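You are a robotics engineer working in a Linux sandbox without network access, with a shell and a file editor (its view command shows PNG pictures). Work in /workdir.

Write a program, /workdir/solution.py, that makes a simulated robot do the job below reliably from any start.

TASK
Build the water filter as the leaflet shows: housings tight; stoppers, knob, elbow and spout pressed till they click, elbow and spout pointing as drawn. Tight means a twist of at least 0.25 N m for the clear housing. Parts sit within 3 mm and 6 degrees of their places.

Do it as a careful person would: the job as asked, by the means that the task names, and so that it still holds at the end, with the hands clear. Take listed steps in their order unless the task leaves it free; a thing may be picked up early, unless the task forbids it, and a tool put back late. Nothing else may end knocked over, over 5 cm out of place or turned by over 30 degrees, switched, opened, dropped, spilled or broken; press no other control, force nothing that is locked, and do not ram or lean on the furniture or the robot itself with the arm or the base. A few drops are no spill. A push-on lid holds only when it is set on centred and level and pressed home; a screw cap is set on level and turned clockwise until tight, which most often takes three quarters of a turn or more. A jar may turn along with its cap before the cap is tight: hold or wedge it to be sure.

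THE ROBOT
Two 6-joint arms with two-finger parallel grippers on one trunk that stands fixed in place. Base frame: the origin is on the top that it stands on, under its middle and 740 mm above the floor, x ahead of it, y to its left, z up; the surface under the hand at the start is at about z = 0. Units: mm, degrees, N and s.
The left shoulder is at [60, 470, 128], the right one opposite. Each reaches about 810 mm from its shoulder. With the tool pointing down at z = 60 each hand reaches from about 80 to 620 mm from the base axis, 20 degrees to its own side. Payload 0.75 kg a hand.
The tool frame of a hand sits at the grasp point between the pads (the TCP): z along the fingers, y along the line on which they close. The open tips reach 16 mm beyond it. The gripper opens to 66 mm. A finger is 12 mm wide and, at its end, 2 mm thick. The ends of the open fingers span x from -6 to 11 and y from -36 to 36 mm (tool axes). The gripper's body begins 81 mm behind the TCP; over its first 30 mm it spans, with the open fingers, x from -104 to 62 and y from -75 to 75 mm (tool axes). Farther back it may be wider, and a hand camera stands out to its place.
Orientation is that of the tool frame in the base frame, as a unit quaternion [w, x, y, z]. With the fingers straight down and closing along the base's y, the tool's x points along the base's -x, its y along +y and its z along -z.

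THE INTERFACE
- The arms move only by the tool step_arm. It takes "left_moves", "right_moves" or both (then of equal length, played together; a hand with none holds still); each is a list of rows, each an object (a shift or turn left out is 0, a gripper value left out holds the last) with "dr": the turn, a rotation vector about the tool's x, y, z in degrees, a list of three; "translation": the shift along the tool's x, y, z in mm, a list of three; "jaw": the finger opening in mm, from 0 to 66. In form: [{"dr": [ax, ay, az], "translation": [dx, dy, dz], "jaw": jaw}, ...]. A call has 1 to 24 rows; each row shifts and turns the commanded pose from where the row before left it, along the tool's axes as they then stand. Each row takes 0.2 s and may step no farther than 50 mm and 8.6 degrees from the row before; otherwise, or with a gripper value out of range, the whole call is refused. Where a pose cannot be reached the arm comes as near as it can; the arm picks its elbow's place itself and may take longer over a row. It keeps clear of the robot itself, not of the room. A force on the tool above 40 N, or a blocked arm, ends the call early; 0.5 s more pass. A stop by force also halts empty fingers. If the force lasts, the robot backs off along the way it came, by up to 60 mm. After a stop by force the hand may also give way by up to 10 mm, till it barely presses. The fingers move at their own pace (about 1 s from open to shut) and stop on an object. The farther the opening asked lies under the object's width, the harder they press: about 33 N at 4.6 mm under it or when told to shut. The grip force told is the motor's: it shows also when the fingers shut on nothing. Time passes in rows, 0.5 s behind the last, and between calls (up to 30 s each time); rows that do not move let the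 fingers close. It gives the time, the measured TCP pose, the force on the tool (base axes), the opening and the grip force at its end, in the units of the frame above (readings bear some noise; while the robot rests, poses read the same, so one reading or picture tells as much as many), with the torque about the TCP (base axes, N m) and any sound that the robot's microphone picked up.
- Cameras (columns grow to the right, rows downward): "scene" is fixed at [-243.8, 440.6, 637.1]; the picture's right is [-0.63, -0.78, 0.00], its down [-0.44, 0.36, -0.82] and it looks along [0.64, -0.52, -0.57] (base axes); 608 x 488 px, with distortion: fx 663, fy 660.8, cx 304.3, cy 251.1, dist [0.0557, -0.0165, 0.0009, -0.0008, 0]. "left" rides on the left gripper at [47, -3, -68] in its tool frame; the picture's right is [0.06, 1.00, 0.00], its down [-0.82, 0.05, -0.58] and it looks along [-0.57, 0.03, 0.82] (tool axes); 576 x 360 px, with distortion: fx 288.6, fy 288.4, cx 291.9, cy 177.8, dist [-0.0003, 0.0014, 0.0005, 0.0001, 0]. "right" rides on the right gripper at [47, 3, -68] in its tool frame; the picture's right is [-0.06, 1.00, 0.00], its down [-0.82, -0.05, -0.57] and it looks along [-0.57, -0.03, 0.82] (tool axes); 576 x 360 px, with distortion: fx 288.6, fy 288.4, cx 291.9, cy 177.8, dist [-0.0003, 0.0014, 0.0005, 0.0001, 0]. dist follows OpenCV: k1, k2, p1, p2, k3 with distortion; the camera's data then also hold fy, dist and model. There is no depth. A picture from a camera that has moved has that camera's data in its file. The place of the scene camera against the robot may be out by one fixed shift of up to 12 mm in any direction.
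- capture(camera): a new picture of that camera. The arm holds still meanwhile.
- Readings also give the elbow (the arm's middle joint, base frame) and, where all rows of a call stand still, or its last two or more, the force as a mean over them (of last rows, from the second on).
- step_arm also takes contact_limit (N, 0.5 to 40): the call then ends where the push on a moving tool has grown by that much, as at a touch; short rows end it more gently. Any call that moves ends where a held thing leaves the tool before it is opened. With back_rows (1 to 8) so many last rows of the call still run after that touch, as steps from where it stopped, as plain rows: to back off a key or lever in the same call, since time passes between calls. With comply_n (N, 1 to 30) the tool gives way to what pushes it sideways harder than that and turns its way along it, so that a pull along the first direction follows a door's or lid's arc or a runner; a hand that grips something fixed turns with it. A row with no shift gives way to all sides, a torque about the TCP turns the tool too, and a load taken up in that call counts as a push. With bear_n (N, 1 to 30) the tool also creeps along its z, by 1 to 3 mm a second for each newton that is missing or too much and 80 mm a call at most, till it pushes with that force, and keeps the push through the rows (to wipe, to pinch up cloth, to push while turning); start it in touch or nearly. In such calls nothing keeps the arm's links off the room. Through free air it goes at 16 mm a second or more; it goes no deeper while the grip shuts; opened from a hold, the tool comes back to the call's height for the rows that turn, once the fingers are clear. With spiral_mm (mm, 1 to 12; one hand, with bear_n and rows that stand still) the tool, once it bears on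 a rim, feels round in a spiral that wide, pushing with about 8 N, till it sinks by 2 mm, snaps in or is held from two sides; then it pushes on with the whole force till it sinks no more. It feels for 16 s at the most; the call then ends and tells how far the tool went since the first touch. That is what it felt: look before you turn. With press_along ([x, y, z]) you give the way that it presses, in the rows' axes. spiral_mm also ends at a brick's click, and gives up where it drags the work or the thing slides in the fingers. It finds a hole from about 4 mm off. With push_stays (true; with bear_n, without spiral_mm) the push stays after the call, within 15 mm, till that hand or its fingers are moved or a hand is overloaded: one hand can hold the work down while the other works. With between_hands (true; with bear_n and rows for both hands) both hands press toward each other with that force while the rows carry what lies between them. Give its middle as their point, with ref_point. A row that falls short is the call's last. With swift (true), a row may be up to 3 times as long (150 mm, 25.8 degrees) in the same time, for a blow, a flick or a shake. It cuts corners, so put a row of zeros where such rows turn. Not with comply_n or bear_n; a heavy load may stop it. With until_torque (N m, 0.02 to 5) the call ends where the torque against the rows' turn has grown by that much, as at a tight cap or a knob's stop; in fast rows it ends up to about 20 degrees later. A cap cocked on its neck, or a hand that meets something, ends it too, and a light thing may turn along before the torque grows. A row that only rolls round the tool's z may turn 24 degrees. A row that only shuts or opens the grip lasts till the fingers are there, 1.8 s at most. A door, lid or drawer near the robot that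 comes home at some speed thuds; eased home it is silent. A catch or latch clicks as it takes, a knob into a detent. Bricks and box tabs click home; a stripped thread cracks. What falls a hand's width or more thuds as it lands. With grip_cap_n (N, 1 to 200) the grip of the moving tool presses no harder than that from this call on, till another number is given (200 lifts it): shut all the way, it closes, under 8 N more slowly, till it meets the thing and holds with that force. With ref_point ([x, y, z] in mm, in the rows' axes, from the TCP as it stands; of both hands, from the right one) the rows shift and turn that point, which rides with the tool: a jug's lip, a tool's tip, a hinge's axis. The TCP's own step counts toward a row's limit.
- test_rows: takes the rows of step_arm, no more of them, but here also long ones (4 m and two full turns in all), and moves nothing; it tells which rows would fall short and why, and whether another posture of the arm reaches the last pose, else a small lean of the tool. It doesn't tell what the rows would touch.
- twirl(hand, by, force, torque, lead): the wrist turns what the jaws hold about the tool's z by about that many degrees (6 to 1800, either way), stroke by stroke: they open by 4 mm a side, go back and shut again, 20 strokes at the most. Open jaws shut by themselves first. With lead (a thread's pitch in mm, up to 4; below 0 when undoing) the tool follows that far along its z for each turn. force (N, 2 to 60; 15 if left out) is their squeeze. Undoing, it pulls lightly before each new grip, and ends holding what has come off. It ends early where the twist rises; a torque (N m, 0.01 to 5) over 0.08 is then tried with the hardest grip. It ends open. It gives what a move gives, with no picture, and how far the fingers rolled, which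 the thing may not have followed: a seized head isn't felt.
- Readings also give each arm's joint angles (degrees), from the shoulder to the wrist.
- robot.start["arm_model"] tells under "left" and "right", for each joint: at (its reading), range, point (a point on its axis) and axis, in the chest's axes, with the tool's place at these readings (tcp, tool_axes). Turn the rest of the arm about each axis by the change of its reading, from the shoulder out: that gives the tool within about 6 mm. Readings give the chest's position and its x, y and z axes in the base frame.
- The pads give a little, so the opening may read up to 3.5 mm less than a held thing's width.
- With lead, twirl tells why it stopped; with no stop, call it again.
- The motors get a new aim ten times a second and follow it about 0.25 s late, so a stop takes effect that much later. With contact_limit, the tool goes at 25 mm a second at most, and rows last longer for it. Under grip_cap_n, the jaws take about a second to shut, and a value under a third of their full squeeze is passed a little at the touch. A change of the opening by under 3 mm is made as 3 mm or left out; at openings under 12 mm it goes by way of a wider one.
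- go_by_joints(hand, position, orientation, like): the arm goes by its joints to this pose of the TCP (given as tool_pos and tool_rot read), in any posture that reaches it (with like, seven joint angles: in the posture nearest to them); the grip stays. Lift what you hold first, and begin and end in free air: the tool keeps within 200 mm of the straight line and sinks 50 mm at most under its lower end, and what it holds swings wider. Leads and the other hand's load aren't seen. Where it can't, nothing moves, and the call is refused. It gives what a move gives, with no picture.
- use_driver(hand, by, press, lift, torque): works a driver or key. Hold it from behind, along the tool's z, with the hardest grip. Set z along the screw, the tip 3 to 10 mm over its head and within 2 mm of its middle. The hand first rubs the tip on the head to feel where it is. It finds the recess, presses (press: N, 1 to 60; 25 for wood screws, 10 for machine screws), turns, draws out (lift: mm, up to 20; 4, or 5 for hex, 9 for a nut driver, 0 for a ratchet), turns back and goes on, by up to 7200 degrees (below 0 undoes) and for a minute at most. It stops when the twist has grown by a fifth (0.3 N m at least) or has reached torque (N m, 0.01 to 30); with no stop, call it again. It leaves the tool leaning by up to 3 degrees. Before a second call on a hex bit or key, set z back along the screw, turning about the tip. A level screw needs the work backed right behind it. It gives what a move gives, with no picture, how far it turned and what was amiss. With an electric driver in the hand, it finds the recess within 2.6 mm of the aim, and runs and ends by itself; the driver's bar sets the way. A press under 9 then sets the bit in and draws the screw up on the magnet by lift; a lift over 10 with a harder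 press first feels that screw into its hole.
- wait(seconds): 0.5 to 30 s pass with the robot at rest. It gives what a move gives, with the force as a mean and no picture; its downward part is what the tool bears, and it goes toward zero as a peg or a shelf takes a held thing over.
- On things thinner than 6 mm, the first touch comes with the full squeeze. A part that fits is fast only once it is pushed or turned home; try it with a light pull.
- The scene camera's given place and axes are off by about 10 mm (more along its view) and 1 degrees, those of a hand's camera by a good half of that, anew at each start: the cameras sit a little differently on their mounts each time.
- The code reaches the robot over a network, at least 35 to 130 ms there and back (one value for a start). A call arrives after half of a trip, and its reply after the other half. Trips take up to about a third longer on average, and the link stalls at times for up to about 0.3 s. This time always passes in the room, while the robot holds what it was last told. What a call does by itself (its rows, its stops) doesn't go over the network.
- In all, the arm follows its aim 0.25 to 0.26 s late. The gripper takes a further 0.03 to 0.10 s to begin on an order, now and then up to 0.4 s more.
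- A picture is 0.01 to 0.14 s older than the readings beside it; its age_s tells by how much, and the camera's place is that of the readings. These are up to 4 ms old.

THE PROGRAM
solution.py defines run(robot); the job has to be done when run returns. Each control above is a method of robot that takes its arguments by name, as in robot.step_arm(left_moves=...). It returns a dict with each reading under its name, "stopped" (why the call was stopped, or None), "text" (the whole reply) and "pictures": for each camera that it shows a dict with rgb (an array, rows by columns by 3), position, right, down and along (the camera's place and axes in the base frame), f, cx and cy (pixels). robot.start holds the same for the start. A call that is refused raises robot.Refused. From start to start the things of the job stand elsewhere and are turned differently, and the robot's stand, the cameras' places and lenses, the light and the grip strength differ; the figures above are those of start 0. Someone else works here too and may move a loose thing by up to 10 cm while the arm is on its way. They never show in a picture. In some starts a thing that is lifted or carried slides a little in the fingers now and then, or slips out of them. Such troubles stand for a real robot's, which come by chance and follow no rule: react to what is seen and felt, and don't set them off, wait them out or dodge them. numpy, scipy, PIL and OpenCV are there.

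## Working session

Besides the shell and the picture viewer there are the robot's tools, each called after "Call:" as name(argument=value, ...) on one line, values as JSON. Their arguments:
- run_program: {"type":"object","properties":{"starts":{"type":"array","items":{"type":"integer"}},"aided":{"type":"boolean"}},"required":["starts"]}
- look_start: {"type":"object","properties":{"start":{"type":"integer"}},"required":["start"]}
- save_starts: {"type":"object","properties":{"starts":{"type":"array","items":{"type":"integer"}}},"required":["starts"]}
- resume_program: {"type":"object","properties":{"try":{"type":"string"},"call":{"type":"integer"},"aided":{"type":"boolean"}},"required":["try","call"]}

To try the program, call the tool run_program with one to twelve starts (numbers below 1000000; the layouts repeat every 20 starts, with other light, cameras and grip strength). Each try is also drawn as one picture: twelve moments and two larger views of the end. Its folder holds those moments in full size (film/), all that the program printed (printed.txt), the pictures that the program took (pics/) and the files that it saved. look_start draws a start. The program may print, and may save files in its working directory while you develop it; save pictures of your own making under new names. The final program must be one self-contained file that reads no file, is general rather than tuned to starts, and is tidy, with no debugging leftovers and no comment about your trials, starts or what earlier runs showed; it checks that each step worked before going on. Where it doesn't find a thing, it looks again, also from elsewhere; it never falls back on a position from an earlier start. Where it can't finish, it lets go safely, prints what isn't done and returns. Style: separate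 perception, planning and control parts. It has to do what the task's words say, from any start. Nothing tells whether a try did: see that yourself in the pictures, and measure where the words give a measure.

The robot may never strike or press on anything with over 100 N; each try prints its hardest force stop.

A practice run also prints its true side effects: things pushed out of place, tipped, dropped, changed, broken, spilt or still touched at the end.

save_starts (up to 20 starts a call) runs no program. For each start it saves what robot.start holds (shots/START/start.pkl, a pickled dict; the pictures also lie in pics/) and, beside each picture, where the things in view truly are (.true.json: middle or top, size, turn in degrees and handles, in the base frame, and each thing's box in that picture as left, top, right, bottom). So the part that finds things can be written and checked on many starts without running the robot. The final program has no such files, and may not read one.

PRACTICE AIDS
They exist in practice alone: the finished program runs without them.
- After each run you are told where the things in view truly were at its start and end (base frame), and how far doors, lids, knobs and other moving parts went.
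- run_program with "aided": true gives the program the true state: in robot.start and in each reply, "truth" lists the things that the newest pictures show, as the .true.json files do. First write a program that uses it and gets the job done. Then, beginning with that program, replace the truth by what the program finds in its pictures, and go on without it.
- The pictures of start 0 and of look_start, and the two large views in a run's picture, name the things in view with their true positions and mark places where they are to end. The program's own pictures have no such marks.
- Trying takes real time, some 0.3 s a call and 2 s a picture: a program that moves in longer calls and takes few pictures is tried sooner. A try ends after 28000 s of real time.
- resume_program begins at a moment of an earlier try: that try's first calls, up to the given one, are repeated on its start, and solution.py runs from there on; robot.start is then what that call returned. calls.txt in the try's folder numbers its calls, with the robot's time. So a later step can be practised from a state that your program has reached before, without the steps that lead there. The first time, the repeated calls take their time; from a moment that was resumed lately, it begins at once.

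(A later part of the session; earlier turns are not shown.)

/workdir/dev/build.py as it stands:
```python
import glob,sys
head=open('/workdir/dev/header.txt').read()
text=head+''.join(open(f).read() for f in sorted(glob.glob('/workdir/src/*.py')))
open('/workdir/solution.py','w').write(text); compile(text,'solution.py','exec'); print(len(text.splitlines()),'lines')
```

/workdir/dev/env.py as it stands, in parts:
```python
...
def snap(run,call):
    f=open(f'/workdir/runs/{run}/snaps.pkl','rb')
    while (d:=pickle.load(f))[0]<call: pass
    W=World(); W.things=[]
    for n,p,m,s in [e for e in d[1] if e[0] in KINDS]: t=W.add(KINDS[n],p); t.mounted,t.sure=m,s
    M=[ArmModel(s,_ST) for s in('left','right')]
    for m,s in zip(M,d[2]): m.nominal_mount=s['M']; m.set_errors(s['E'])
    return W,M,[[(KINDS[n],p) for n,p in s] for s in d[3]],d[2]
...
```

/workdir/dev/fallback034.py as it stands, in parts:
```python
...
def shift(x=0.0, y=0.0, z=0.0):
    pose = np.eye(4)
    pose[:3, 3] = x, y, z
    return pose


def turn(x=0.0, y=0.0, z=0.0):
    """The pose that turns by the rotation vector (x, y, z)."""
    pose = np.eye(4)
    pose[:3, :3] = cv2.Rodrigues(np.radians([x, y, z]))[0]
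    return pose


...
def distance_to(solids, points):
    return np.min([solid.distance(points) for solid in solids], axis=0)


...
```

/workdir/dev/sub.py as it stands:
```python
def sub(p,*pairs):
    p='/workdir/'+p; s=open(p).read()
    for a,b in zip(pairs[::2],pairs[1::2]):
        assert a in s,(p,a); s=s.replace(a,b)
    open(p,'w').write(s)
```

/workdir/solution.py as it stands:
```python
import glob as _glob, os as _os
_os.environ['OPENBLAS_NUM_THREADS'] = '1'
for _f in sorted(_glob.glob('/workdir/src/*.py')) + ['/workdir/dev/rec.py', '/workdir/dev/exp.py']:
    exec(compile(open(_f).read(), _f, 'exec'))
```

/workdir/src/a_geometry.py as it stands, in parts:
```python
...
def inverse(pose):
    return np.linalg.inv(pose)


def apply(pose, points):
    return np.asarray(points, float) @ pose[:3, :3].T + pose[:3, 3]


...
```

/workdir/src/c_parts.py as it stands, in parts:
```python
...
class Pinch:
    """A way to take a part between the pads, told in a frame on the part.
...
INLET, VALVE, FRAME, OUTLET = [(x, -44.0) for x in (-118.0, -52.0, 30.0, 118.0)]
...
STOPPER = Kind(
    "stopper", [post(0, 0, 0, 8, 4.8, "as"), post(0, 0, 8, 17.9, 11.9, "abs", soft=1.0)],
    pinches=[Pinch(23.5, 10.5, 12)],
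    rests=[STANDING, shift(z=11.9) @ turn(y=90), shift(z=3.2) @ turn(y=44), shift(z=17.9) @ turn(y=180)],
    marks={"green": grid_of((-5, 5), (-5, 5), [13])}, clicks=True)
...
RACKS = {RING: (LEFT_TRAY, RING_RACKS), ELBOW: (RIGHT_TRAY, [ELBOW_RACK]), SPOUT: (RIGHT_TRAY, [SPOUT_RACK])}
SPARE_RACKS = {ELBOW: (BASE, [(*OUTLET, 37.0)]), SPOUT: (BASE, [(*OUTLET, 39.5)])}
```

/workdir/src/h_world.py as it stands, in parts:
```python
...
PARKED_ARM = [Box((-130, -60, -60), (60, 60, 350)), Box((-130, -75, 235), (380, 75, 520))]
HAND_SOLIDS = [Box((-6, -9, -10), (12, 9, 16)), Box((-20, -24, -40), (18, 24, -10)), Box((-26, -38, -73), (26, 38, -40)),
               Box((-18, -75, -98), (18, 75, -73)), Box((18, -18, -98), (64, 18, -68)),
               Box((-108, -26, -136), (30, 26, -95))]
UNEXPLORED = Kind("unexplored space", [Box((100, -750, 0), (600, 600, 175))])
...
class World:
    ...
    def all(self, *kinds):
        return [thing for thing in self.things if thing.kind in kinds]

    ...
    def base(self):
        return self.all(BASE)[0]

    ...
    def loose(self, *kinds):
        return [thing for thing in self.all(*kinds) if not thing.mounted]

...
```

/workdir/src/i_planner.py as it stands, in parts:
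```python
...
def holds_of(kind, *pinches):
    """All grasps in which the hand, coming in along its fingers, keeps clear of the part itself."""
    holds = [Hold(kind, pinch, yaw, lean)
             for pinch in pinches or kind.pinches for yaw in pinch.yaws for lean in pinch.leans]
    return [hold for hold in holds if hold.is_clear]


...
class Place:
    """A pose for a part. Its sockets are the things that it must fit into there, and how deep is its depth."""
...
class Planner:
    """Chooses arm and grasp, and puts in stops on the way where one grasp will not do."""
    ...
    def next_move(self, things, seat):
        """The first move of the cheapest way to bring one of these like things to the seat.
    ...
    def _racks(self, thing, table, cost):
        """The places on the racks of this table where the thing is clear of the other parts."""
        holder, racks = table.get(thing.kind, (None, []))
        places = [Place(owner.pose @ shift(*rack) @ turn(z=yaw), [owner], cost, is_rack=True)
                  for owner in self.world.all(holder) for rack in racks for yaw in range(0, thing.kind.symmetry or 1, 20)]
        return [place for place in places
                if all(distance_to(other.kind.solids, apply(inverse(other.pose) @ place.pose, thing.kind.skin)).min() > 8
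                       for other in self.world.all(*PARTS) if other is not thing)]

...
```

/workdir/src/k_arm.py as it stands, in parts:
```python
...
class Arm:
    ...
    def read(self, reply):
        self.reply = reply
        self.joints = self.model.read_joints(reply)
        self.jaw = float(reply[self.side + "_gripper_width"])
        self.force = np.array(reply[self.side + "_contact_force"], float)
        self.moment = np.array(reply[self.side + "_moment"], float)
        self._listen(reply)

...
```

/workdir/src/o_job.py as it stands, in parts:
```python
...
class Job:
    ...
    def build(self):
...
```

View /workdir/runs/044_start138/film.png

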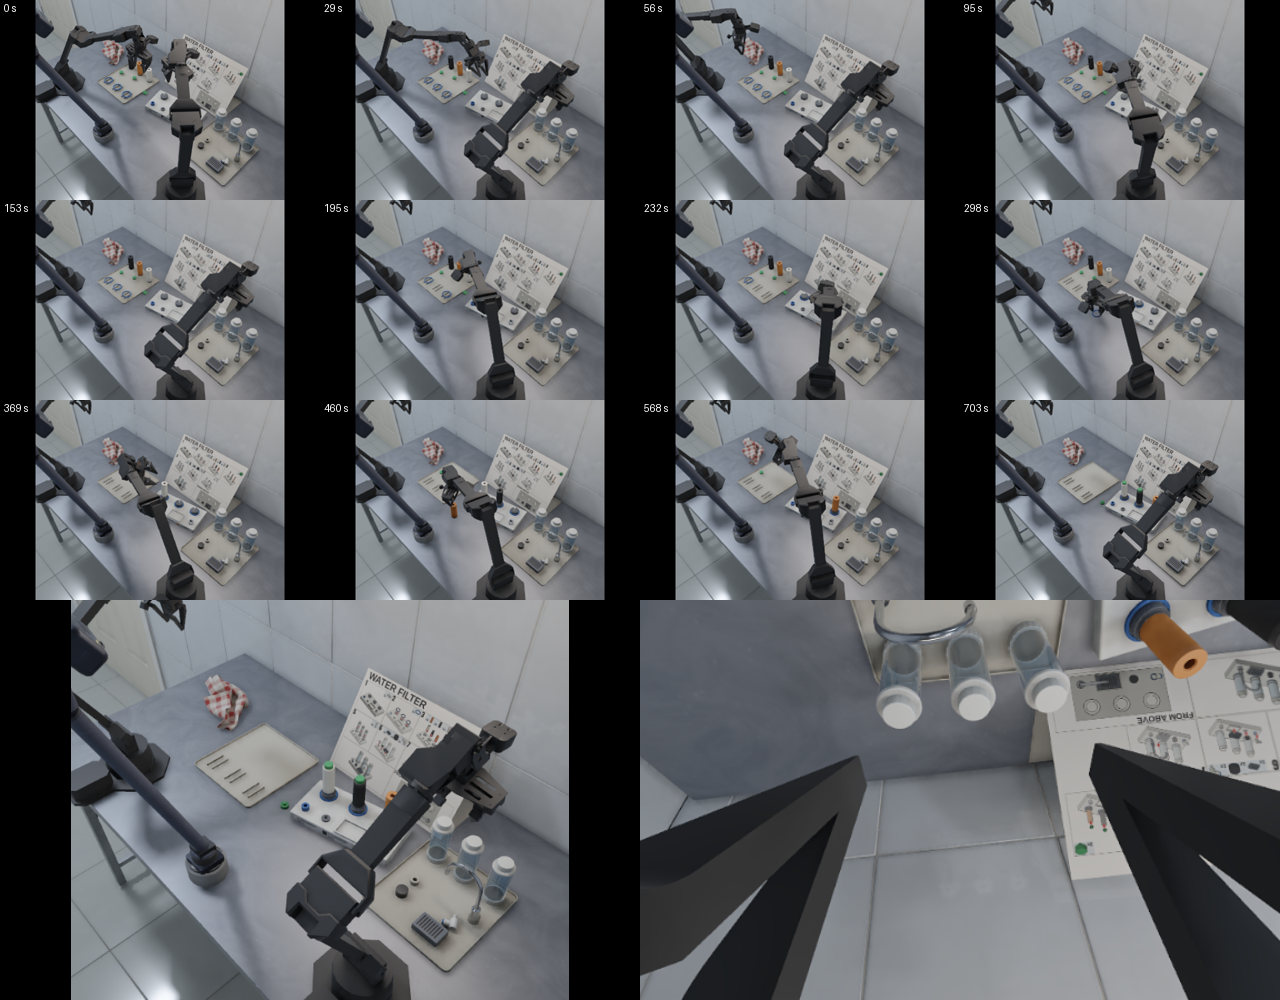

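```bash
cd /workdir && python3 - <<'E'
exec(open('/workdir/dev/sub.py').read())
sub('src/c_parts.py', "pinches=[Pinch(23.5, 10.5, 12)],", "pinches=[Pinch(23.5, 10.5, 12),\n             Pinch(23.5, 1, 12, shift(z=17.9) @ turn(y=180), leans=range(-60, 61, 10), cost=1.0, presses=False)],",
 "(*OUTLET, 39.5)", "(*OUTLET, 38.0)")
E
cat > /tmp/t7.py <<'E'
exec(open('/workdir/dev/env.py').read())
W,M,steps,_=snap('044_start138',395); P=Planner(W,M); t=W.loose(STOPPER)[0]
print(len(holds_of(STOPPER)),t.pose)
pose=W.base.pose@steps[2][0][1]
seat=Place(pose,[W.base]); t0=time.time()
for i in range(5):
    try: m=P.next_move([t],seat)
    except NoWay as e: print('   NOWAY',e); break
    print('   ',m.side,m.hold.pinch.tip,m.hold.lean,round(m.cost,1),m.end[:3,3],m.end[:3,2],m.place.depth,f'{time.time()-t0:.0f}s'); t.pose=m.end
    if m.place is seat: break
E
python3 /tmp/t7.py; cat src/m_scout.py
```

```text
32 [[ -1.    -0.    -0.   286.96]
 [ -0.     1.     0.    37.91]
 [  0.     0.    -1.    17.89]
 [  0.     0.     0.     1.  ]]
    right 1 -40 24.4 [ 235.53 -117.25   11.9 ] [ 0.5  -0.87  0.  ] 0.0 13s
    right 10.5 -50 12.6 [ 426.6  -222.38  131.3 ] [-0.  0.  1.] 8.0 26s


# =============================================================================
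# Control, part two: looking round the table.
# =============================================================================

TABLE_MIDDLE = np.array([330.0, -80.0, 30.0])
BASE_LOOKS = [(310, 40, 0, 60), (300, 20, 20, -80), (300, 10, -20, 120), (300, 10, 0, -140), (300, 50, 10, -20)]
TRAY_LOOKS = [(340, 0, 20, 100), (340, 0, -20, -100), (330, 30, 0, 0)]
CONTENTS = {LEFT_TRAY: [*CARTRIDGES, RING, STOPPER], RIGHT_TRAY: [HOUSING, CATCHER, KNOB, SPOUT, ELBOW]}
SMALL_PARTS = [STOPPER, ELBOW]
SEARCH_DISTANCE, SEARCH_RADIUS = 330.0, 200.0


def regions_round(point):
    """Middles of regions that cover the table, from this point outward."""
    middles = grid_of((130, 330, 530), range(-620, 621, 248), [20])
    return [np.r_[point[:2], 20.0], *middles[np.argsort(length(middles - point))]]


class Survey:
    """The first look round: it finds the base, the trays and the parts, and calibrates the arms on them."""

    def __init__(self, rig):
        self.rig, self.world = rig, rig.world
        self.calibration = Calibration(rig.models)
        self.views = []

    def run(self):
        for side, kind, sense in (("left", LEFT_TRAY, 1), ("right", RIGHT_TRAY, -1)):
            self._circle(side, BASE, TABLE_MIDDLE, BASE_LOOKS)
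            first = len(self.views)
            tray = self._circle(side, kind, TABLE_MIDDLE + (35, 320 * sense, 0), TRAY_LOOKS)
            for part in CONTENTS[kind]:
                self._gather(part, self.views[first:], tray.middle, 210)
        for tray in self.world.all(*TRAYS):
            self._complete(tray)
        self._sight_all()
        for tray in self.world.all(*TRAYS):
            self._orient(tray)
        self.world.mark_explored()

    def _orient(self, tray):
        """A tray looks much the same turned round. The parts on its racks tell which way it stands."""
        def miss(pose):
            return min(length(apply(pose, racks) - thing.pose[:3, 3]).min() for kind, (owner, racks) in RACKS.items()
                       if owner is tray.kind for thing in self.world.all(kind))

        tray.pose = min(tray.pose, tray.pose @ turn(z=180), key=miss)

    def _complete(self, tray):
        """Looks farther and farther from a tray for the parts that were not seen on it."""
        for centre in regions_round(tray.middle + 60 * unit(TABLE_MIDDLE - tray.middle)):
            missing = [kind for kind in CONTENTS[tray.kind] if len(self.world.all(kind)) < PARTS.count(kind)]
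            if not missing:
                return
            views = self.rig.views_of(centre, SEARCH_DISTANCE)
            self.views += views
            for kind in missing:
                self._gather(kind, views, centre, SEARCH_RADIUS)
        raise Failure(f"a {missing[0].name} is not on the table")

    def _look(self, side, target, wish):
        view = self.rig.look_at(side, target, wish)
        self.views.append(view)
        if sum(other.model is view.model for other in self.views) <= 5:
            self._sight_fingers(view)
            self._solve()
        return view

    def _circle(self, side, kind, region, wishes):
        """Finds the base or a tray from high up, then looks at it from all sides."""
        known = self.world.all(kind)
        for number, offset in enumerate([(0, 0, 0), (0, 130, 0), (0, -130, 0), (-100, 0, 0), (80, 0, 0)]):
            target = (known[0].middle if known else region) + offset
            view = self._look(side, target, (450, 15, 0, 40 * number))
            fits = Finder(self.world, kind, [view], *known).find(
                target, 220, doubt=functools.partial(self.calibration.camera_doubt, view))
            if fits:
                break
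        else:
            raise Failure(f"the {kind.name} is not in sight")
        thing = known[0] if known else self._enter(kind, self.world.at_rest(kind, fits[0].pose))
        self.calibration.add_sighting(view, thing, fits[0], 0.2)
        self._solve()
        for wish in wishes:
            view = self._look(side, thing.middle + 20 * UP, wish)
            for other in self.world.all(BASE, kind):
                self._sight(view, other, wide=True)
                self._solve()
        return thing

    def _enter(self, kind, pose):
        """Adds a thing. Those that stand on a floor tell the calibration what is level."""
        rest = self.world.at_rest(kind, pose)
        thing = self.world.add(kind, pose)
        if is_upright(rest) and is_upright(pose) and abs(rest[2, 3] - pose[2, 3]) < 9:
            self.calibration.add_thing(thing, rest, spread_of(kind, rest, 50, 1.0 if kind in TRAYS else 0.3, 0.03, 15))
        else:
            self.calibration.add_thing(thing, pose, spread_of(kind, pose, 10, 5, 4, 6))
        return thing

    def _gather(self, kind, views, centre, radius):
        """Finds as many parts of this kind as are still missing."""
        missing = PARTS.count(kind) - len(self.world.all(kind))
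        finder = Finder(self.world, kind, views)
        for fit in finder.find(centre, radius, missing, LIKELY if kind in SMALL_PARTS else FOUND) if missing else []:
            thing = self._enter(kind, fit.pose)
            thing.sure = kind not in SMALL_PARTS or (quality(kind, fit) > SURE and is_upright(fit.pose))
            for view in views:
                self._sight(view, thing)
            self._solve()

    def _sight_fingers(self, view):
        fit = FingerFitter(view).fit(view.tool, self.calibration.doubt(view, None))
        if fit.score > 0.45:
            self.calibration.add_sighting(view, None, fit)

    def _sight(self, view, thing, wide=False):
        fitter = Fitter([view], thing.kind.solids, self.world.blockers(thing))
        if wide:
            fit = fitter.fit(thing.pose, 2 * self.calibration.doubt(view, thing))
        else:
            fit = fitter.fit(thing.pose, spread_of(thing.kind, thing.pose, 1.5, 1.0, 0.7, 2), 0)
        if fit.score > FOUND * thing.kind.clarity and fit.count >= (20 if thing.kind.pinches else 80):
            self.calibration.add_sighting(view, thing, fit, 0.15 if thing.kind in (*TRAYS, HOUSING, ELBOW) else 1.0)

    def _sight_all(self):
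        """Measures everything anew, now that it is known what hides what."""
        self.calibration.forget_things()
        for view in self.views:
            for thing in self.calibration.homes:
                if thing.sure and length(thing.middle - view.pose[:3, 3]) < 560:
                    self._sight(view, thing)
        self._solve()

    def _solve(self):
        self.calibration.solve()
        for view in self.views:
            view.refresh()


class Scout:
    """Looks for things that have been moved or have fallen."""

    def __init__(self, rig):
        self.rig, self.world = rig, rig.world

    def examine(self, thing, seats=()):
        """Takes a close look at where a thing should be, and tells whether it is there.

        For a thing that should be in a seat, the base is measured in the same pictures.
        """
        base, size = self.world.base, length(thing.kind.bounds.high - thing.kind.bounds.low)
        views = self.rig.views_of(thing.middle, 140 + 0.5 * size)
        fits = Finder(self.world, thing.kind, views, thing).find(thing.middle, 30, hints=[thing.pose, *seats])
        thing.sure = bool(fits)
        if fits:
            self.world.move(thing, fits[0].pose)
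        for seat in seats:
            fit = track_socket(Fitter(views, BASE.solids, self.world.blockers(base)), base.pose, seat)
            if quality(BASE, fit) > FOUND:
                self.world.move(base, fit.pose)
        return thing.sure

    def search(self, thing):
        """Finds a lost thing: first near its last place, twice, as it may still be on the move, then all over."""
        last, regions = thing.pose, regions_round(thing.middle)
        for centre in regions[:1] + regions:
            views = self.rig.views_of(centre, SEARCH_DISTANCE)
            self._review(views, thing)
            finder = Finder(self.world, thing.kind, views, thing)
            for fit in finder.find(centre, SEARCH_RADIUS, 2, LIKELY, [last, *self.world.seats(thing.kind)]):
                self.world.move(thing, fit.pose)
                if self.examine(thing):
                    return
            self.world.move(thing, last)
        raise GiveUp(f"the {thing.kind.name} is lost")

    def _review(self, views, sought):
        """Follows up the other things in these views that have been pushed aside."""
        for thing in self.world.loose(BASE, *TRAYS, *PARTS):
            finder = Finder(self.world, thing.kind, views, thing)
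            fit = finder.fitter.fit(thing.pose, spread_of(thing.kind, thing.pose, 0.5, 0.3, 0.2, 0.3), 0)
            if thing is not sought and fit.count > 50 and quality(thing.kind, fit) < LIKELY:
                for fit in finder.find(thing.middle, 110, hints=[thing.pose]):
                    self.world.move(thing, fit.pose)
                    thing.sure = thing.kind not in SMALL_PARTS
```

```bash
cd /workdir && cat > dev/exp.py <<'E'
RESUME=('044_start138',395)
def EXPERIMENT(job):
    del job.open_steps[3:]
    job.build()
E
grep -n "" runs/044_start138/calls.txt | sed -n 392,399p | cut -c1-150
```

```text
392:392 665.3 s step_arm
393:393 665.4 s capture
394:394 669.2 s step_arm
395:395 669.4 s capture
396:396 703.0 s step_arm
```

Call:
resume_program(try="044_start138", call=395, aided=true)

```text
start 138: the program ran to its end; ended at 784 s after 64 calls; force stops 0; side effects: none; picture: runs/045_start138/film.png
truly, at the start (base frame, mm): filter base middle [368.0, -138.0, 33.0], turned -78.0 degrees; seal ring middle [254.0, 310.0, 14.0], turned -89.0 degrees; sediment cartridge middle [433.0, 145.0, 49.0], turned -89.0 degrees; seal ring middle [255.0, 226.0, 14.0], turned -89.0 degrees; carbon cartridge middle [431.0, 313.0, 49.0], turned -89.0 degrees; seal ring middle [256.0, 142.0, 14.0], turned -89.0 degrees; ceramic cartridge middle [432.0, 229.0, 49.0], turned -89.0 degrees; drip catcher middle [263.0, -490.0, 14.0], turned -90.0 degrees; green stopper middle [351.0, 312.0, 13.0], turned -89.0 degrees; clear housing middle [446.0, -366.0, 72.0], turned -90.0 degrees; green stopper middle [376.0, 217.0, 13.0], turned -94.0 degrees; clear housing middle [446.0, -450.0, 72.0], turned -90.0 degrees; green stopper middle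 [342.0, 83.0, 9.0], turned 79.0 degrees; clear housing middle [446.0, -534.0, 72.0], turned -90.0 degrees; inlet elbow middle [315.0, -507.0, 12.0], turned -64.0 degrees; valve knob middle [296.0, -379.0, 13.0], turned -81.0 degrees
truly, at the end (base frame, mm): filter base middle [368.0, -138.0, 33.0], turned -78.0 degrees; seal ring middle [421.0, -224.0, 35.0], turned 179.0 degrees; sediment cartridge middle [380.0, -38.0, 94.0], turned -152.0 degrees; seal ring middle [381.0, -38.0, 35.0], turned 28.0 degrees; carbon cartridge middle [401.0, -131.0, 94.0], turned -17.0 degrees; seal ring middle [401.0, -131.0, 35.0], turned -62.0 degrees; ceramic cartridge middle [422.0, -224.0, 94.0], turned -152.0 degrees; drip catcher middle [263.0, -490.0, 14.0], turned -90.0 degrees; green stopper middle [422.0, -224.0, 140.0], turned 68.0 degrees; clear housing middle [446.0, -366.0, 72.0], turned -90.0 degrees; green stopper middle [380.0, -38.0, 140.0], turned 99.0 degrees; clear housing middle [446.0, -450.0, 72.0], turned -90.0 degrees; green stopper middle [401.0, -131.0, 140.0], turned -135.0 degrees; clear housing middle [446.0, -534.0, 72.0], turned -90.0 degrees; inlet elbow middle [315.0, -507.0, 12.0], turned -64.0 degrees; valve knob middle [296.0, -379.0, 13.0], turned -81.0 degrees
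```

```bash
cd /workdir && cut -c1-200 runs/045_start138/log.txt; cat dev/exp_drop.py; grep -h "FAILURE Lost\|SEARCH" runs/0{3[5-9],4[0-4]}_start*/log.txt | grep SEARCH | cut -c1-160
```

```text
[395] MOVE stopper [287.   37.9   8.9] y0 t180 right w23.5 lean-40 cost24.4 -> [ 235.5 -117.2   11.9] d0.0,0.0 0s
[400]   track v0 q0.94 n157 [-1.3 -1.4  0.4] [-0.1 -0.1 -0. ]
[405]   grip jaw 22.3 30.0 off [-0.2  0.   0.3] TRUE [283.  36.   9.] y168.0 t180
[411]   inhand v1 q0.84 n170 [ 0.4 -0.6 -0.2] [0.3 0.2 0. ]
[419]   bear 7.0 [ 235.2 -117.3   11.7] f [-0.4  1.1 15.4]
[419]   lower ok [-0.3 -0.1 -0.2] f [-0.4  1.1 15.4]
[423]   track v2 q0.82 n157 [ 4.5  3.3 -0.5] [-0.  -0.   0.9]
[423]   put stopper [ 240.  -125.    11.9] y120 t90 UNSURE TRUE [ 241. -122.   12.] y33.0 t90
[431]   find v5 r30 stopper ['0.78  [ 245.  -121.8   11.9] y123 t90']
[431] EXAMINE True stopper [ 245.  -121.8   11.9] y123 t90 TRUE [ 241. -122.   12.] y33.0 t90
[431] MOVE stopper [ 245.  -121.8   11.9] y123 t90 right w23.5 lean-60 cost13.1 -> [ 426.6 -222.4  131.3] d0.0,8.0 734s
[435]   track v6 q1.06 n90 [-0.2 -0.2  0.1] [-0.  -0.   0.4]
[440]   grip jaw 22.6 30.1 off [-0.6 -0.  -0. ] TRUE [ 241. -122.   12.] y33.0 t90
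[444]   inhand v7 q0.92 n60 [-0.1  0.1  0.1] [-0. -0.  0.]
[444]   socket 0.95 n47 [-0.1  0.  -0. ] [ 0.  0. -0.]
[444]   socket 0.73 n252 [-0.2 -0.8  0.1] [-0.  -0.1  0. ]
[452]   bear 7.0 [ 426.1 -222.8  132.3] f [ 3.5  9.  14.5]
[452]   lower ok [-0.2  0.3  0.9] f [ 3.5  9.  14.5]
[453]   bear 12.0 [ 426.1 -222.8  132.1] f [ 2.6  4.4 19.2]
[454] << heard: snap
[454]   bear 17.0 [ 425.7 -222.7  130. ] f [ 2.4  5.4 24.2]
[458]   track v8 q0.97 n54 [-0.2  0.2 -0.1] [ 0.  -0.1  0. ]
[458]   put stopper [ 426.1 -223.   140.2] y-63 t0 sure TRUE [ 422. -224.  140.] y68.0 t0
[459] END 784s cpu 28s views 9
# practice only: lets parts fall on purpose, to exercise the search and the regrasps
_travel = Rig.travel; _DROPPED = set(); _RNG = np.random.default_rng()
def _dropping(self, arm, joints):
    t = arm.held
    if t and t not in _DROPPED and _sys._getframe(1).f_code.co_name == 'put' and _RNG.random() < P_DROP:
        _DROPPED.add(t)
        stop = Router(self.world, arm.model, arm.balls, t).route(arm.goal, joints)[0]
        way = length((stop - arm.goal) * (9, 7, 6, 3, 4, 1.8))
        arm.follow([arm.goal + (stop - arm.goal) * min(1, _RNG.uniform(0, 1) ** 2 * 350 / way)], 40.0)
        arm.held = None; t.pose = arm.tool @ arm.in_hand; log('DROP', pstr(t))
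        arm.set_jaw(min(66, arm.jaw + 14))
        t.pose[2, 3] -= apply(t.pose, t.kind.skin)[:, 2].min()
        raise Lost(t)
    return _travel(self, arm, joints)
Rig.travel = _dropping
[86] SEARCH elbow [ 210. -140.    9.] y-90 t90 TRUE [ 146. -142.    8.] y-91.0 t90
[405] SEARCH base [352.7  -6.5  33.5] y-11 t0 TRUE [347.  -1.  44.] y169.0 t4
[460] SEARCH base [372.4  18.5  33.5] y-24 t0 TRUE [367.  26.  42.] y156.0 t3
[461] SEARCH spout [420.3 295.5  73. ] y178 t2 TRUE [382. 265. 126.] y121.0 t1
[576] SEARCH base [356.6 145.1  44. ] y-25 t9 TRUE [349. 151.  56.] y156.0 t10
[577] SEARCH spout [378.8 371.2  73. ] y-179 t3 TRUE [354. 346. 133.] y127.0 t4
[648] SEARCH base [367.7 261.4  33.5] y-54 t0 TRUE [364. 268.  53.] y125.0 t4
[649] SEARCH spout [370.6 442.8  79.4] y177 t7 TRUE [327. 471. 122.] y132.0 t5
[682] SEARCH base [348.3 378.6  51.9] y-50 t5 TRUE [333. 393.  58.] y122.0 t8
[683] SEARCH spout [366.8 471.5  65.8] y171 t12 TRUE [311. 514. 118.] y129.0 t7
[715] SEARCH base [329.2 418.5  50.1] y-53 t7 TRUE [320. 424.  54.] y125.0 t5
[716] SEARCH spout [359.7 489.2  76.4] y174 t3 TRUE [301. 541. 117.] y144.0 t7
[748] SEARCH base [339.7 450.2  52.4] y-38 t8 TRUE [335. 456.  55.] y143.0 t3
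[749] SEARCH spout [361.5 508.9  72.5] y-178 t6 TRUE [316. 546. 117.] y142.0 t7
[781] SEARCH base [349.1 452.7  51. ] y-39 t8 TRUE [344. 458.  54.] y140.0 t3
[782] SEARCH spout [362.6 505.1  74.1] y175 t0 TRUE [323. 552. 115.] y146.0 t7
[815] SEARCH base [360.5 460.9  48.3] y-35 t7 TRUE [356. 467.  55.] y146.0 t4
[816] SEARCH spout [361.  504.2  74.8] y-180 t1 TRUE [322. 538. 114.] y156.0 t9
[848] SEARCH base [371.1 453.2  48. ] y-25 t9 TRUE [363. 462.  52.] y153.0 t5
[849] SEARCH spout [326.5 480.9  83.6] y-165 t15 TRUE [245. 528. 113.] y-175.0 t9
[880] SEARCH spout [242.8 535.2  74.9] y-174 t9 TRUE [253. 536. 113.] y-176.0 t8
[239] SEARCH stopper [389.6 198.6  12.9] y-180 t0 TRUE [464. 161.  13.] y162.0 t0
[391] SEARCH spout [ 441.3 -447.6   53.3] y179 t15 TRUE [ 366. -514.   12.] y43.0 t85
[463] SEARCH spout [ 445.8 -416.7   71.6] y-146 t4 TRUE [ 407. -423.   17.] y160.0 t83
[164] SEARCH knob [ 341.1 -457.5   12.8] y180 t0 TRUE [ 295. -460.   16.] y-41.0 t14
[62] SEARCH ring [401.3  58.3  16.5] y44 t37 TRUE [386.  55.   3.] y177.0 t0
[363] SEARCH housing [ 497.4 -413.4   68.4] y61 t1 TRUE [ 496. -415.   79.] y-86.0 t2
[649] SEARCH elbow [ 343.5 -384.7   17.9] y20 t1 TRUE [ 425. -367.   12.] y25.0 t90
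[436] SEARCH spout [ 450.  -496.1   81. ] y179 t0 
[726] SEARCH spout [ 449.4 -515.8   99.1] y158 t1 
[875] SEARCH spout [ 456.4 -500.    99.5] y179 t8 
[1118] SEARCH spout [ 456.  -501.9  100. ] y176 t1 
[380] SEARCH stopper [195.8  -4.1   9.7] y-120 t0 TRUE [239.  13.  16.] y176.0 t154
[721] SEARCH elbow [ 382.5 -363.6   11.9] y178 t90 TRUE [ 296. -393.   12.] y178.0 t90
```

```bash
cd /workdir && : > dev/exp.py && python3 - <<'E'
exec(open('/workdir/dev/sub.py').read())
sub('src/h_world.py', """HAND_SOLIDS = [Box((-6, -9, -10), (12, 9, 16)), Box((-20, -24, -40), (18, 24, -10)), Box((-26, -38, -73), (26, 38, -40)),
               Box((-18, -75, -98), (18, 75, -73)), Box((18, -18, -98), (64, 18, -68)),
               Box((-108, -26, -136), (30, 26, -95))]""",
"""HAND_SOLIDS = [Box((-6, -9, -10), (12, 9, 16)), Box((-20, -24, -40), (18, 24, -10)),
               Box((-26, -38, -73), (26, 38, -40)), Box((-18, -75, -98), (18, 75, -73)),
               Box((18, -18, -98), (64, 18, -68)), Box((-108, -26, -136), (30, 26, -95))]""")
sub('src/i_planner.py', """        places = [Place(owner.pose @ shift(*rack) @ turn(z=yaw), [owner], cost, is_rack=True)
                  for owner in self.world.all(holder) for rack in racks for yaw in range(0, thing.kind.symmetry or 1, 20)]
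        return [place for place in places
                if all(distance_to(other.kind.solids, apply(inverse(other.pose) @ place.pose, thing.kind.skin)).min() > 8
                       for other in self.world.all(*PARTS) if other is not thing)]""",
"""        skin, yaws = thing.kind.skin, range(0, thing.kind.symmetry or 1, 20)
        places = [Place(owner.pose @ shift(*rack) @ turn(z=yaw), [owner], cost, is_rack=True)
                  for owner in self.world.all(holder) for rack in racks for yaw in yaws]
        return [place for place in places
                if all(distance_to(other.kind.solids, apply(inverse(other.pose) @ place.pose, skin)).min() > 8
                       for other in self.world.all(*PARTS) if other is not thing)]""")
E
awk 'length>120 {print FILENAME": "FNR": "length}' src/*.py; cat src/a_geometry.py src/g_finder.py
```

```text
import collections
import contextlib
import copy
import functools

import cv2
import numpy as np
from scipy.linalg import block_diag
from scipy.sparse.csgraph import dijkstra
from scipy.spatial.transform import Rotation

# =============================================================================
# Geometry. A pose is a 4 x 4 matrix; lengths are in mm and angles in degrees.
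# =============================================================================

UP = np.array([0.0, 0.0, 1.0])


def shift(x=0.0, y=0.0, z=0.0):
    pose = np.eye(4)
    pose[:3, 3] = x, y, z
    return pose


def turn(x=0.0, y=0.0, z=0.0):
    """The pose that turns by the rotation vector (x, y, z)."""
    pose = np.eye(4)
    pose[:3, :3] = cv2.Rodrigues(np.radians([x, y, z]))[0]
    return pose


def turn_of(pose):
    return Rotation.from_matrix(pose[:3, :3]).as_rotvec(degrees=True)


def from_vector(vector):
    """The pose for three shifts followed by three turns."""
    pose = turn(*vector[3:6])
    pose[:3, 3] = vector[:3]
    return pose


def to_vector(pose):
    return np.r_[pose[:3, 3], turn_of(pose)]


def inverse(pose):
    return np.linalg.inv(pose)


def apply(pose, points):
    return np.asarray(points, float) @ pose[:3, :3].T + pose[:3, 3]


def length(vectors):
    return np.linalg.norm(vectors, axis=-1)


def unit(vectors):
    vectors = np.asarray(vectors, float)
    return vectors / np.maximum(length(vectors), 1e-12)[..., None]


def wrap(angle):
    return (angle + 180.0) % 360.0 - 180.0


def heading(vector):
    return float(np.degrees(np.arctan2(vector[1], vector[0])))


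def angle_between(a, b):
    return float(np.degrees(np.arccos(np.clip(unit(a) @ unit(b), -1.0, 1.0))))


def grid_of(*ranges):
    return np.stack(np.meshgrid(*ranges, indexing="ij"), -1).reshape(-1, len(ranges)).astype(float)


def blend(start, end, share):
    """The pose that lies this share of the straight way from start to end."""
    pose = start @ turn(*(share * turn_of(inverse(start) @ end)))
    pose[:3, 3] = start[:3, 3] + share * (end[:3, 3] - start[:3, 3])
    return pose


def from_axes(x, y, z, origin):
    pose = np.eye(4)
    u, _, vt = np.linalg.svd(np.column_stack([x, y, z]))
    pose[:3, :3] = u @ vt
    pose[:3, 3] = origin
    return pose


def carry_motion(pose):
    """The matrix that carries a small motion (three shifts, three turns) out of this pose's frame."""
    matrix = np.kron(np.eye(2), pose[:3, :3])
    matrix[:3, 3:] = np.radians(np.cross(pose[:3, 3], pose[:3, :3].T).T)
    return matrix


# =============================================================================
# Perception, part three: finding things whose places are not known.
# =============================================================================

LIKELY, FOUND, SURE = 0.5, 0.66, 0.85


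class Finder:
    """Searches some views for things of one kind. The thing that is sought, if known, hides nothing."""

    def __init__(self, world, kind, views, sought=None):
        self.world, self.kind, self.views, self.sought = world, kind, views, sought
        self.fitter = Fitter(views, kind.solids, world.blockers(sought))

    def find(self, centre, radius, count=1, least=FOUND, hints=(), doubt=None):
        """The best fits near a point or a hinted pose. Doubt tells for a pose how far the cameras may be off."""
        fits = [self.settled(self._polished(track(self.fitter, self.kind, hint, 2.0))) for hint in hints]
        for view in self.views:
            for guess in self._guesses(view, centre, radius, count + 2):
                if not any(quality(self.kind, fit) > FOUND and apart(self.kind, guess, fit.pose) < 4 for fit in fits):
                    fit = self._try(guess, view, doubt(guess) if doubt else 0.0)
                    fits.append(self.settled(fit) if quality(self.kind, fit) > LIKELY and not doubt else fit)
        chosen = []
        for fit in sorted(fits, key=lambda fit: -self.merit(fit) - 0.06 * is_upright(fit.pose)):
            middles = np.array([Thing(self.kind, other.pose).middle for other in [fit] + chosen])
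            if self.merit(fit) > least and (length(middles[1:] - middles[0]) > 17).all():
                chosen.append(fit)
        return chosen[:count]

    def merit(self, fit):
        """The fit's score, less where it has few edges, the wrong colour or no room; none for a known thing."""
        known = [thing for thing in self.world.all(self.kind) if thing is not self.sought]
        if any(apart(self.kind, fit.pose, thing.pose) < 7 for thing in known):
            return 0.0
        colour = min(self.fitter.colour_share(name, apply(fit.pose, marks)) for name, marks in self.kind.marks.items())
        return quality(self.kind, fit) * min(1.0, 0.4 + colour) - 0.05 * max(0.0, self._overlap(fit.pose) - 3)

    def settled(self, fit):
        """The fit with the thing resting flat, if the pictures bear that out about as well."""
        level = self.world.at_rest(self.kind, fit.pose)
        flat = self.fitter.fit(level, spread_of(self.kind, level, 1.5, 0.1, 0.1, 4), 1)
        return flat if flat.score > fit.score - 0.05 and apart(self.kind, flat.pose, fit.pose) < 4 else fit

    def _overlap(self, pose):
        """How deep a part would lie in the table or in other things. In a seat, only its like are in the way."""
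        if not self.kind.pinches:
            return 0.0
        points = apply(pose, self.kind.skin)
        seated = any(apart(self.kind, pose, seat) < 14 for seat in self.world.seats(self.kind))
        others = self.world.all(self.kind) if seated else self.world.all(TRUNK, BASE, *TRAYS, *PARTS)
        return -np.min([points[:, 2]] + [distance_to(thing.kind.solids, apply(inverse(thing.pose), points))
                                         for thing in others if thing is not self.sought])

    def _try(self, guess, view, doubt):
        sight = guess[:3, :3].T @ unit(Thing(self.kind, guess).middle - view.pose[:3, 3])
        covariance = spread_of(self.kind, guess, 2.5, 1.0, self._yaw_step / 2, self._yaw_step / 2) + doubt
        covariance[:3, :3] += 36 * np.outer(sight, sight)
        return self._polished(self.fitter.fit(guess, covariance, 2))

    def _polished(self, fit):
        """The shiny spout has many false edges, and may be propped up. Its fit is tried again while that helps."""
        while self.kind is SPOUT and quality(SPOUT, fit) > 0.8 * LIKELY:
            again = self.fitter.fit(fit.pose, spread_of(SPOUT, fit.pose, 5, 6, 6, 6))
            if quality(SPOUT, again) < quality(SPOUT, fit) + 0.04:
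                break
            fit = again
        return fit

    @property
    def _yaw_step(self):
        return min(20.0, 1300 / length(self.kind.bounds.high - self.kind.bounds.low))

    def _guesses(self, view, centre, radius, count):
        """The resting poses whose outlines agree best with the edges of one view."""
        steps = np.arange(-radius, radius, 3.5 if self.kind.pinches else 6.0)
        spots = grid_of(steps, steps, [0])
        spots = spots[length(spots) < radius] + (*centre[:2], 0)
        if self.kind.pinches:
            spots[:, 2] = self.world.floor(spots)
        unclaimed, found = self._unclaimed(view), []
        masks = {colour: view.colours[colour] * unclaimed for colour in self.kind.marks}
        for rest in self.kind.rests + self.kind.perches:
            rest = shift(*Thing(self.kind, rest).middle * (-1, -1, 0)) @ rest
            sweep = self.kind.symmetry or (1 if abs(rest[2, 2]) > 0.99 else 360)
            yaws = np.linspace(0, sweep, int(np.ceil(sweep / self._yaw_step)), endpoint=False)
            entries = [entry for yaw in yaws for entry in self._best_spots(view, masks, turn(z=yaw) @ rest, spots)]
            best = []
            for agreement, pose in sorted(entries, key=lambda entry: -entry[0])[:40]:
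                if len(best) < count and all(apart(self.kind, pose, other) > 9 for _, other in best):
                    best.append((agreement, pose))
            found += best
        least = 0.55 * max((agreement for agreement, _ in found), default=0.0)
        return [pose for agreement, pose in found if agreement > least]

    def _unclaimed(self, view):
        """Where a part could show in the view: near edges, and not on the parts that are known."""
        mask = view.free.astype(np.float32)
        if self.kind.pinches:
            width = 7 if self.kind is SPOUT else 45
            mask *= cv2.dilate(length(view.edge_field(2.0, False)), np.ones((width, width))) > 0.2
            for thing in self.fitter.blockers:
                corners = apply(inverse(view.pose) @ thing.pose, thing.kind.skin)
                if thing.kind not in (BASE, SPOUT) and corners[:, 2].min() > 20:
                    cv2.fillConvexPoly(mask, cv2.convexHull(view.project(corners).astype(np.int32)), 0)
        return mask

    def _best_spots(self, view, masks, attitude, spots):
        """For each patch of spots, the agreement and pose at the best one that shows the right colour."""
        for colour, marks in self.kind.marks.items():
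            if len(spots):
                shown = sample(masks[colour], view.pixels(spots[:, None] + apply(attitude, marks)))
                spots = spots[shown.mean(1) > 0.45]
        size = 70 if self.kind.pinches else 120
        patches = np.round(spots[:, 0] / size) + 100 * np.round(spots[:, 1] / size)
        found = []
        for patch in np.unique(patches):
            here = spots[patches == patch]
            in_camera = inverse(view.pose) @ shift(*here.mean(0)) @ attitude
            bearing = unit(apply(attitude, inverse(in_camera)[:3, 3]) @ attitude[:3, :3])
            contour = Contour(view, *sparse_outline(self.kind, tuple(np.round(5 * bearing))), in_camera)
            moves = np.pad((here - here.mean(0)) @ attitude[:3, :3], ((0, 0), (0, 3)))
            agreement = contour.match(moves, 2.0 if self.kind.pinches else 4.0, False) / len(contour.pixels)
            found.append((agreement.max(), shift(*here[agreement.argmax()]) @ attitude))
        return found


def quality(kind, fit):
    """About 1 for a right fit, and less the fewer edges bear it out."""
    return fit.score * fit.count / (fit.count + 12) / kind.clarity


def nearest_twin(kind, pose, other):
    """Of the poses that look the same as this one, the one that is turned least from the other."""
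    between = inverse(pose) @ other
    angle = heading((between[0, 0] + between[1, 1], between[1, 0] - between[0, 1]))
    return pose @ turn(z=round(angle / kind.symmetry) * kind.symmetry if kind.symmetry else angle)


def apart(kind, pose, other):
    """How far a thing's surface lies apart in two poses."""
    return length(apply(nearest_twin(kind, pose, other), kind.skin) - apply(other, kind.skin)).mean()


def track(fitter, kind, pose, reach=1.0):
    """The fit of a part that should be close to a pose."""
    spreads = [(1.0, 0.5, 0.5, 2.0), reach * np.array([2.5, 1.5, 3.0, 6.0])]
    return fitter.fit_nearest(pose, [spread_of(kind, pose, *spread) for spread in spreads])


def track_socket(fitter, pose, seat):
    """The fit of a level thing that should be close to a pose, above all near the seat."""
    spreads = [(0.7, 0.7, 0.4, 0.1, 0.1, 0.2), (2.5, 2.5, 0.5, 0.1, 0.1, 0.8), (7, 7, 0.5, 0.1, 0.1, 2.5)]
    return fitter.fit_nearest(pose, [spread_about(shift(*seat[:3, 3]), pose, spread) for spread in spreads])


def track_in_hand(view):
    """The fit of the held part, which may have slid down or swung between the pads."""
    thing, in_hand = view.load
    pose, pads = view.tool @ in_hand, view.tool @ shift(PAD_MIDDLE, 0, 8)
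    firm = spread_about(pads, pose, [0.7, 0.3, 0.7, 0.5, 0.7, 0.5]) + np.diag([0, 0, 0, 0, 0, 3.0 ** 2])
    slid = firm + spread_of(thing.kind, pose, 0, 6, 0, 0)
    swung = [slid + spread_about(pads, pose, [2.5, 0.3, 2.5, swing / 5, swing, swing / 5]) for swing in (7, 25)]
    fitter = Fitter([view], thing.kind.solids, in_hand=True)
    fits = [fitter.fit_nearest(pose, [firm, slid, *swung])]
    if quality(thing.kind, fits[0]) < 0.75:
        for guess in [pads @ turn(y=swing) @ inverse(pads) @ pose for swing in (-60, -40, -20, 20, 40, 60)]:
            fit = fitter.fit(guess, spread_about(pads, guess, [4, 0.3, 4, 2, 8, 2]), 2)
            fits += [fit] * (quality(thing.kind, fit) > 0.95 and fit.count > 80)
    return max(fits, key=lambda fit: quality(thing.kind, fit))


def track_roll(fitter, kind, pose):
    """The fit of a part that should be at a pose, but may have rolled about its own axis."""
    guesses = [pose @ turn(z=roll) for roll in (0, -5, 5, -11, 11, -18, 18)]
    fits = [fitter.fit(guess, np.diag(np.square([0.8, 0.8, 2, 0.8, 0.8, 4])), 1) for guess in guesses]
    return max(fits, key=lambda fit: quality(kind, fit) + 0.03 * (fit is fits[0]))


def is_upright(pose):
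    return pose[2, 2] > 0.997


@functools.cache
def sparse_outline(kind, bearing):
    """A few points of the outline that a kind of thing shows from afar in this direction."""
    eye = Thing(kind, np.eye(4)).middle + 350 * unit(bearing)
    return outline_of(kind.solids, eye, 2 + length(kind.bounds.high - kind.bounds.low) / 30)


def spread_of(kind, pose, sideways, upward, tilt, yaw):
    """The covariance of a pose that may be off by so much about the thing's middle."""
    return spread_about(shift(*Thing(kind, pose).middle), pose, [sideways, sideways, upward, tilt, tilt, yaw])
```

```bash
cd /workdir && python3 dev/build.py && python3 -m pyflakes solution.py 2>&1 | head; rm -rf runs/04[0-3]_*/pics runs/04[0-3]_*/film
```

```text
2617 lines
python3.13: No module named pyflakes
```

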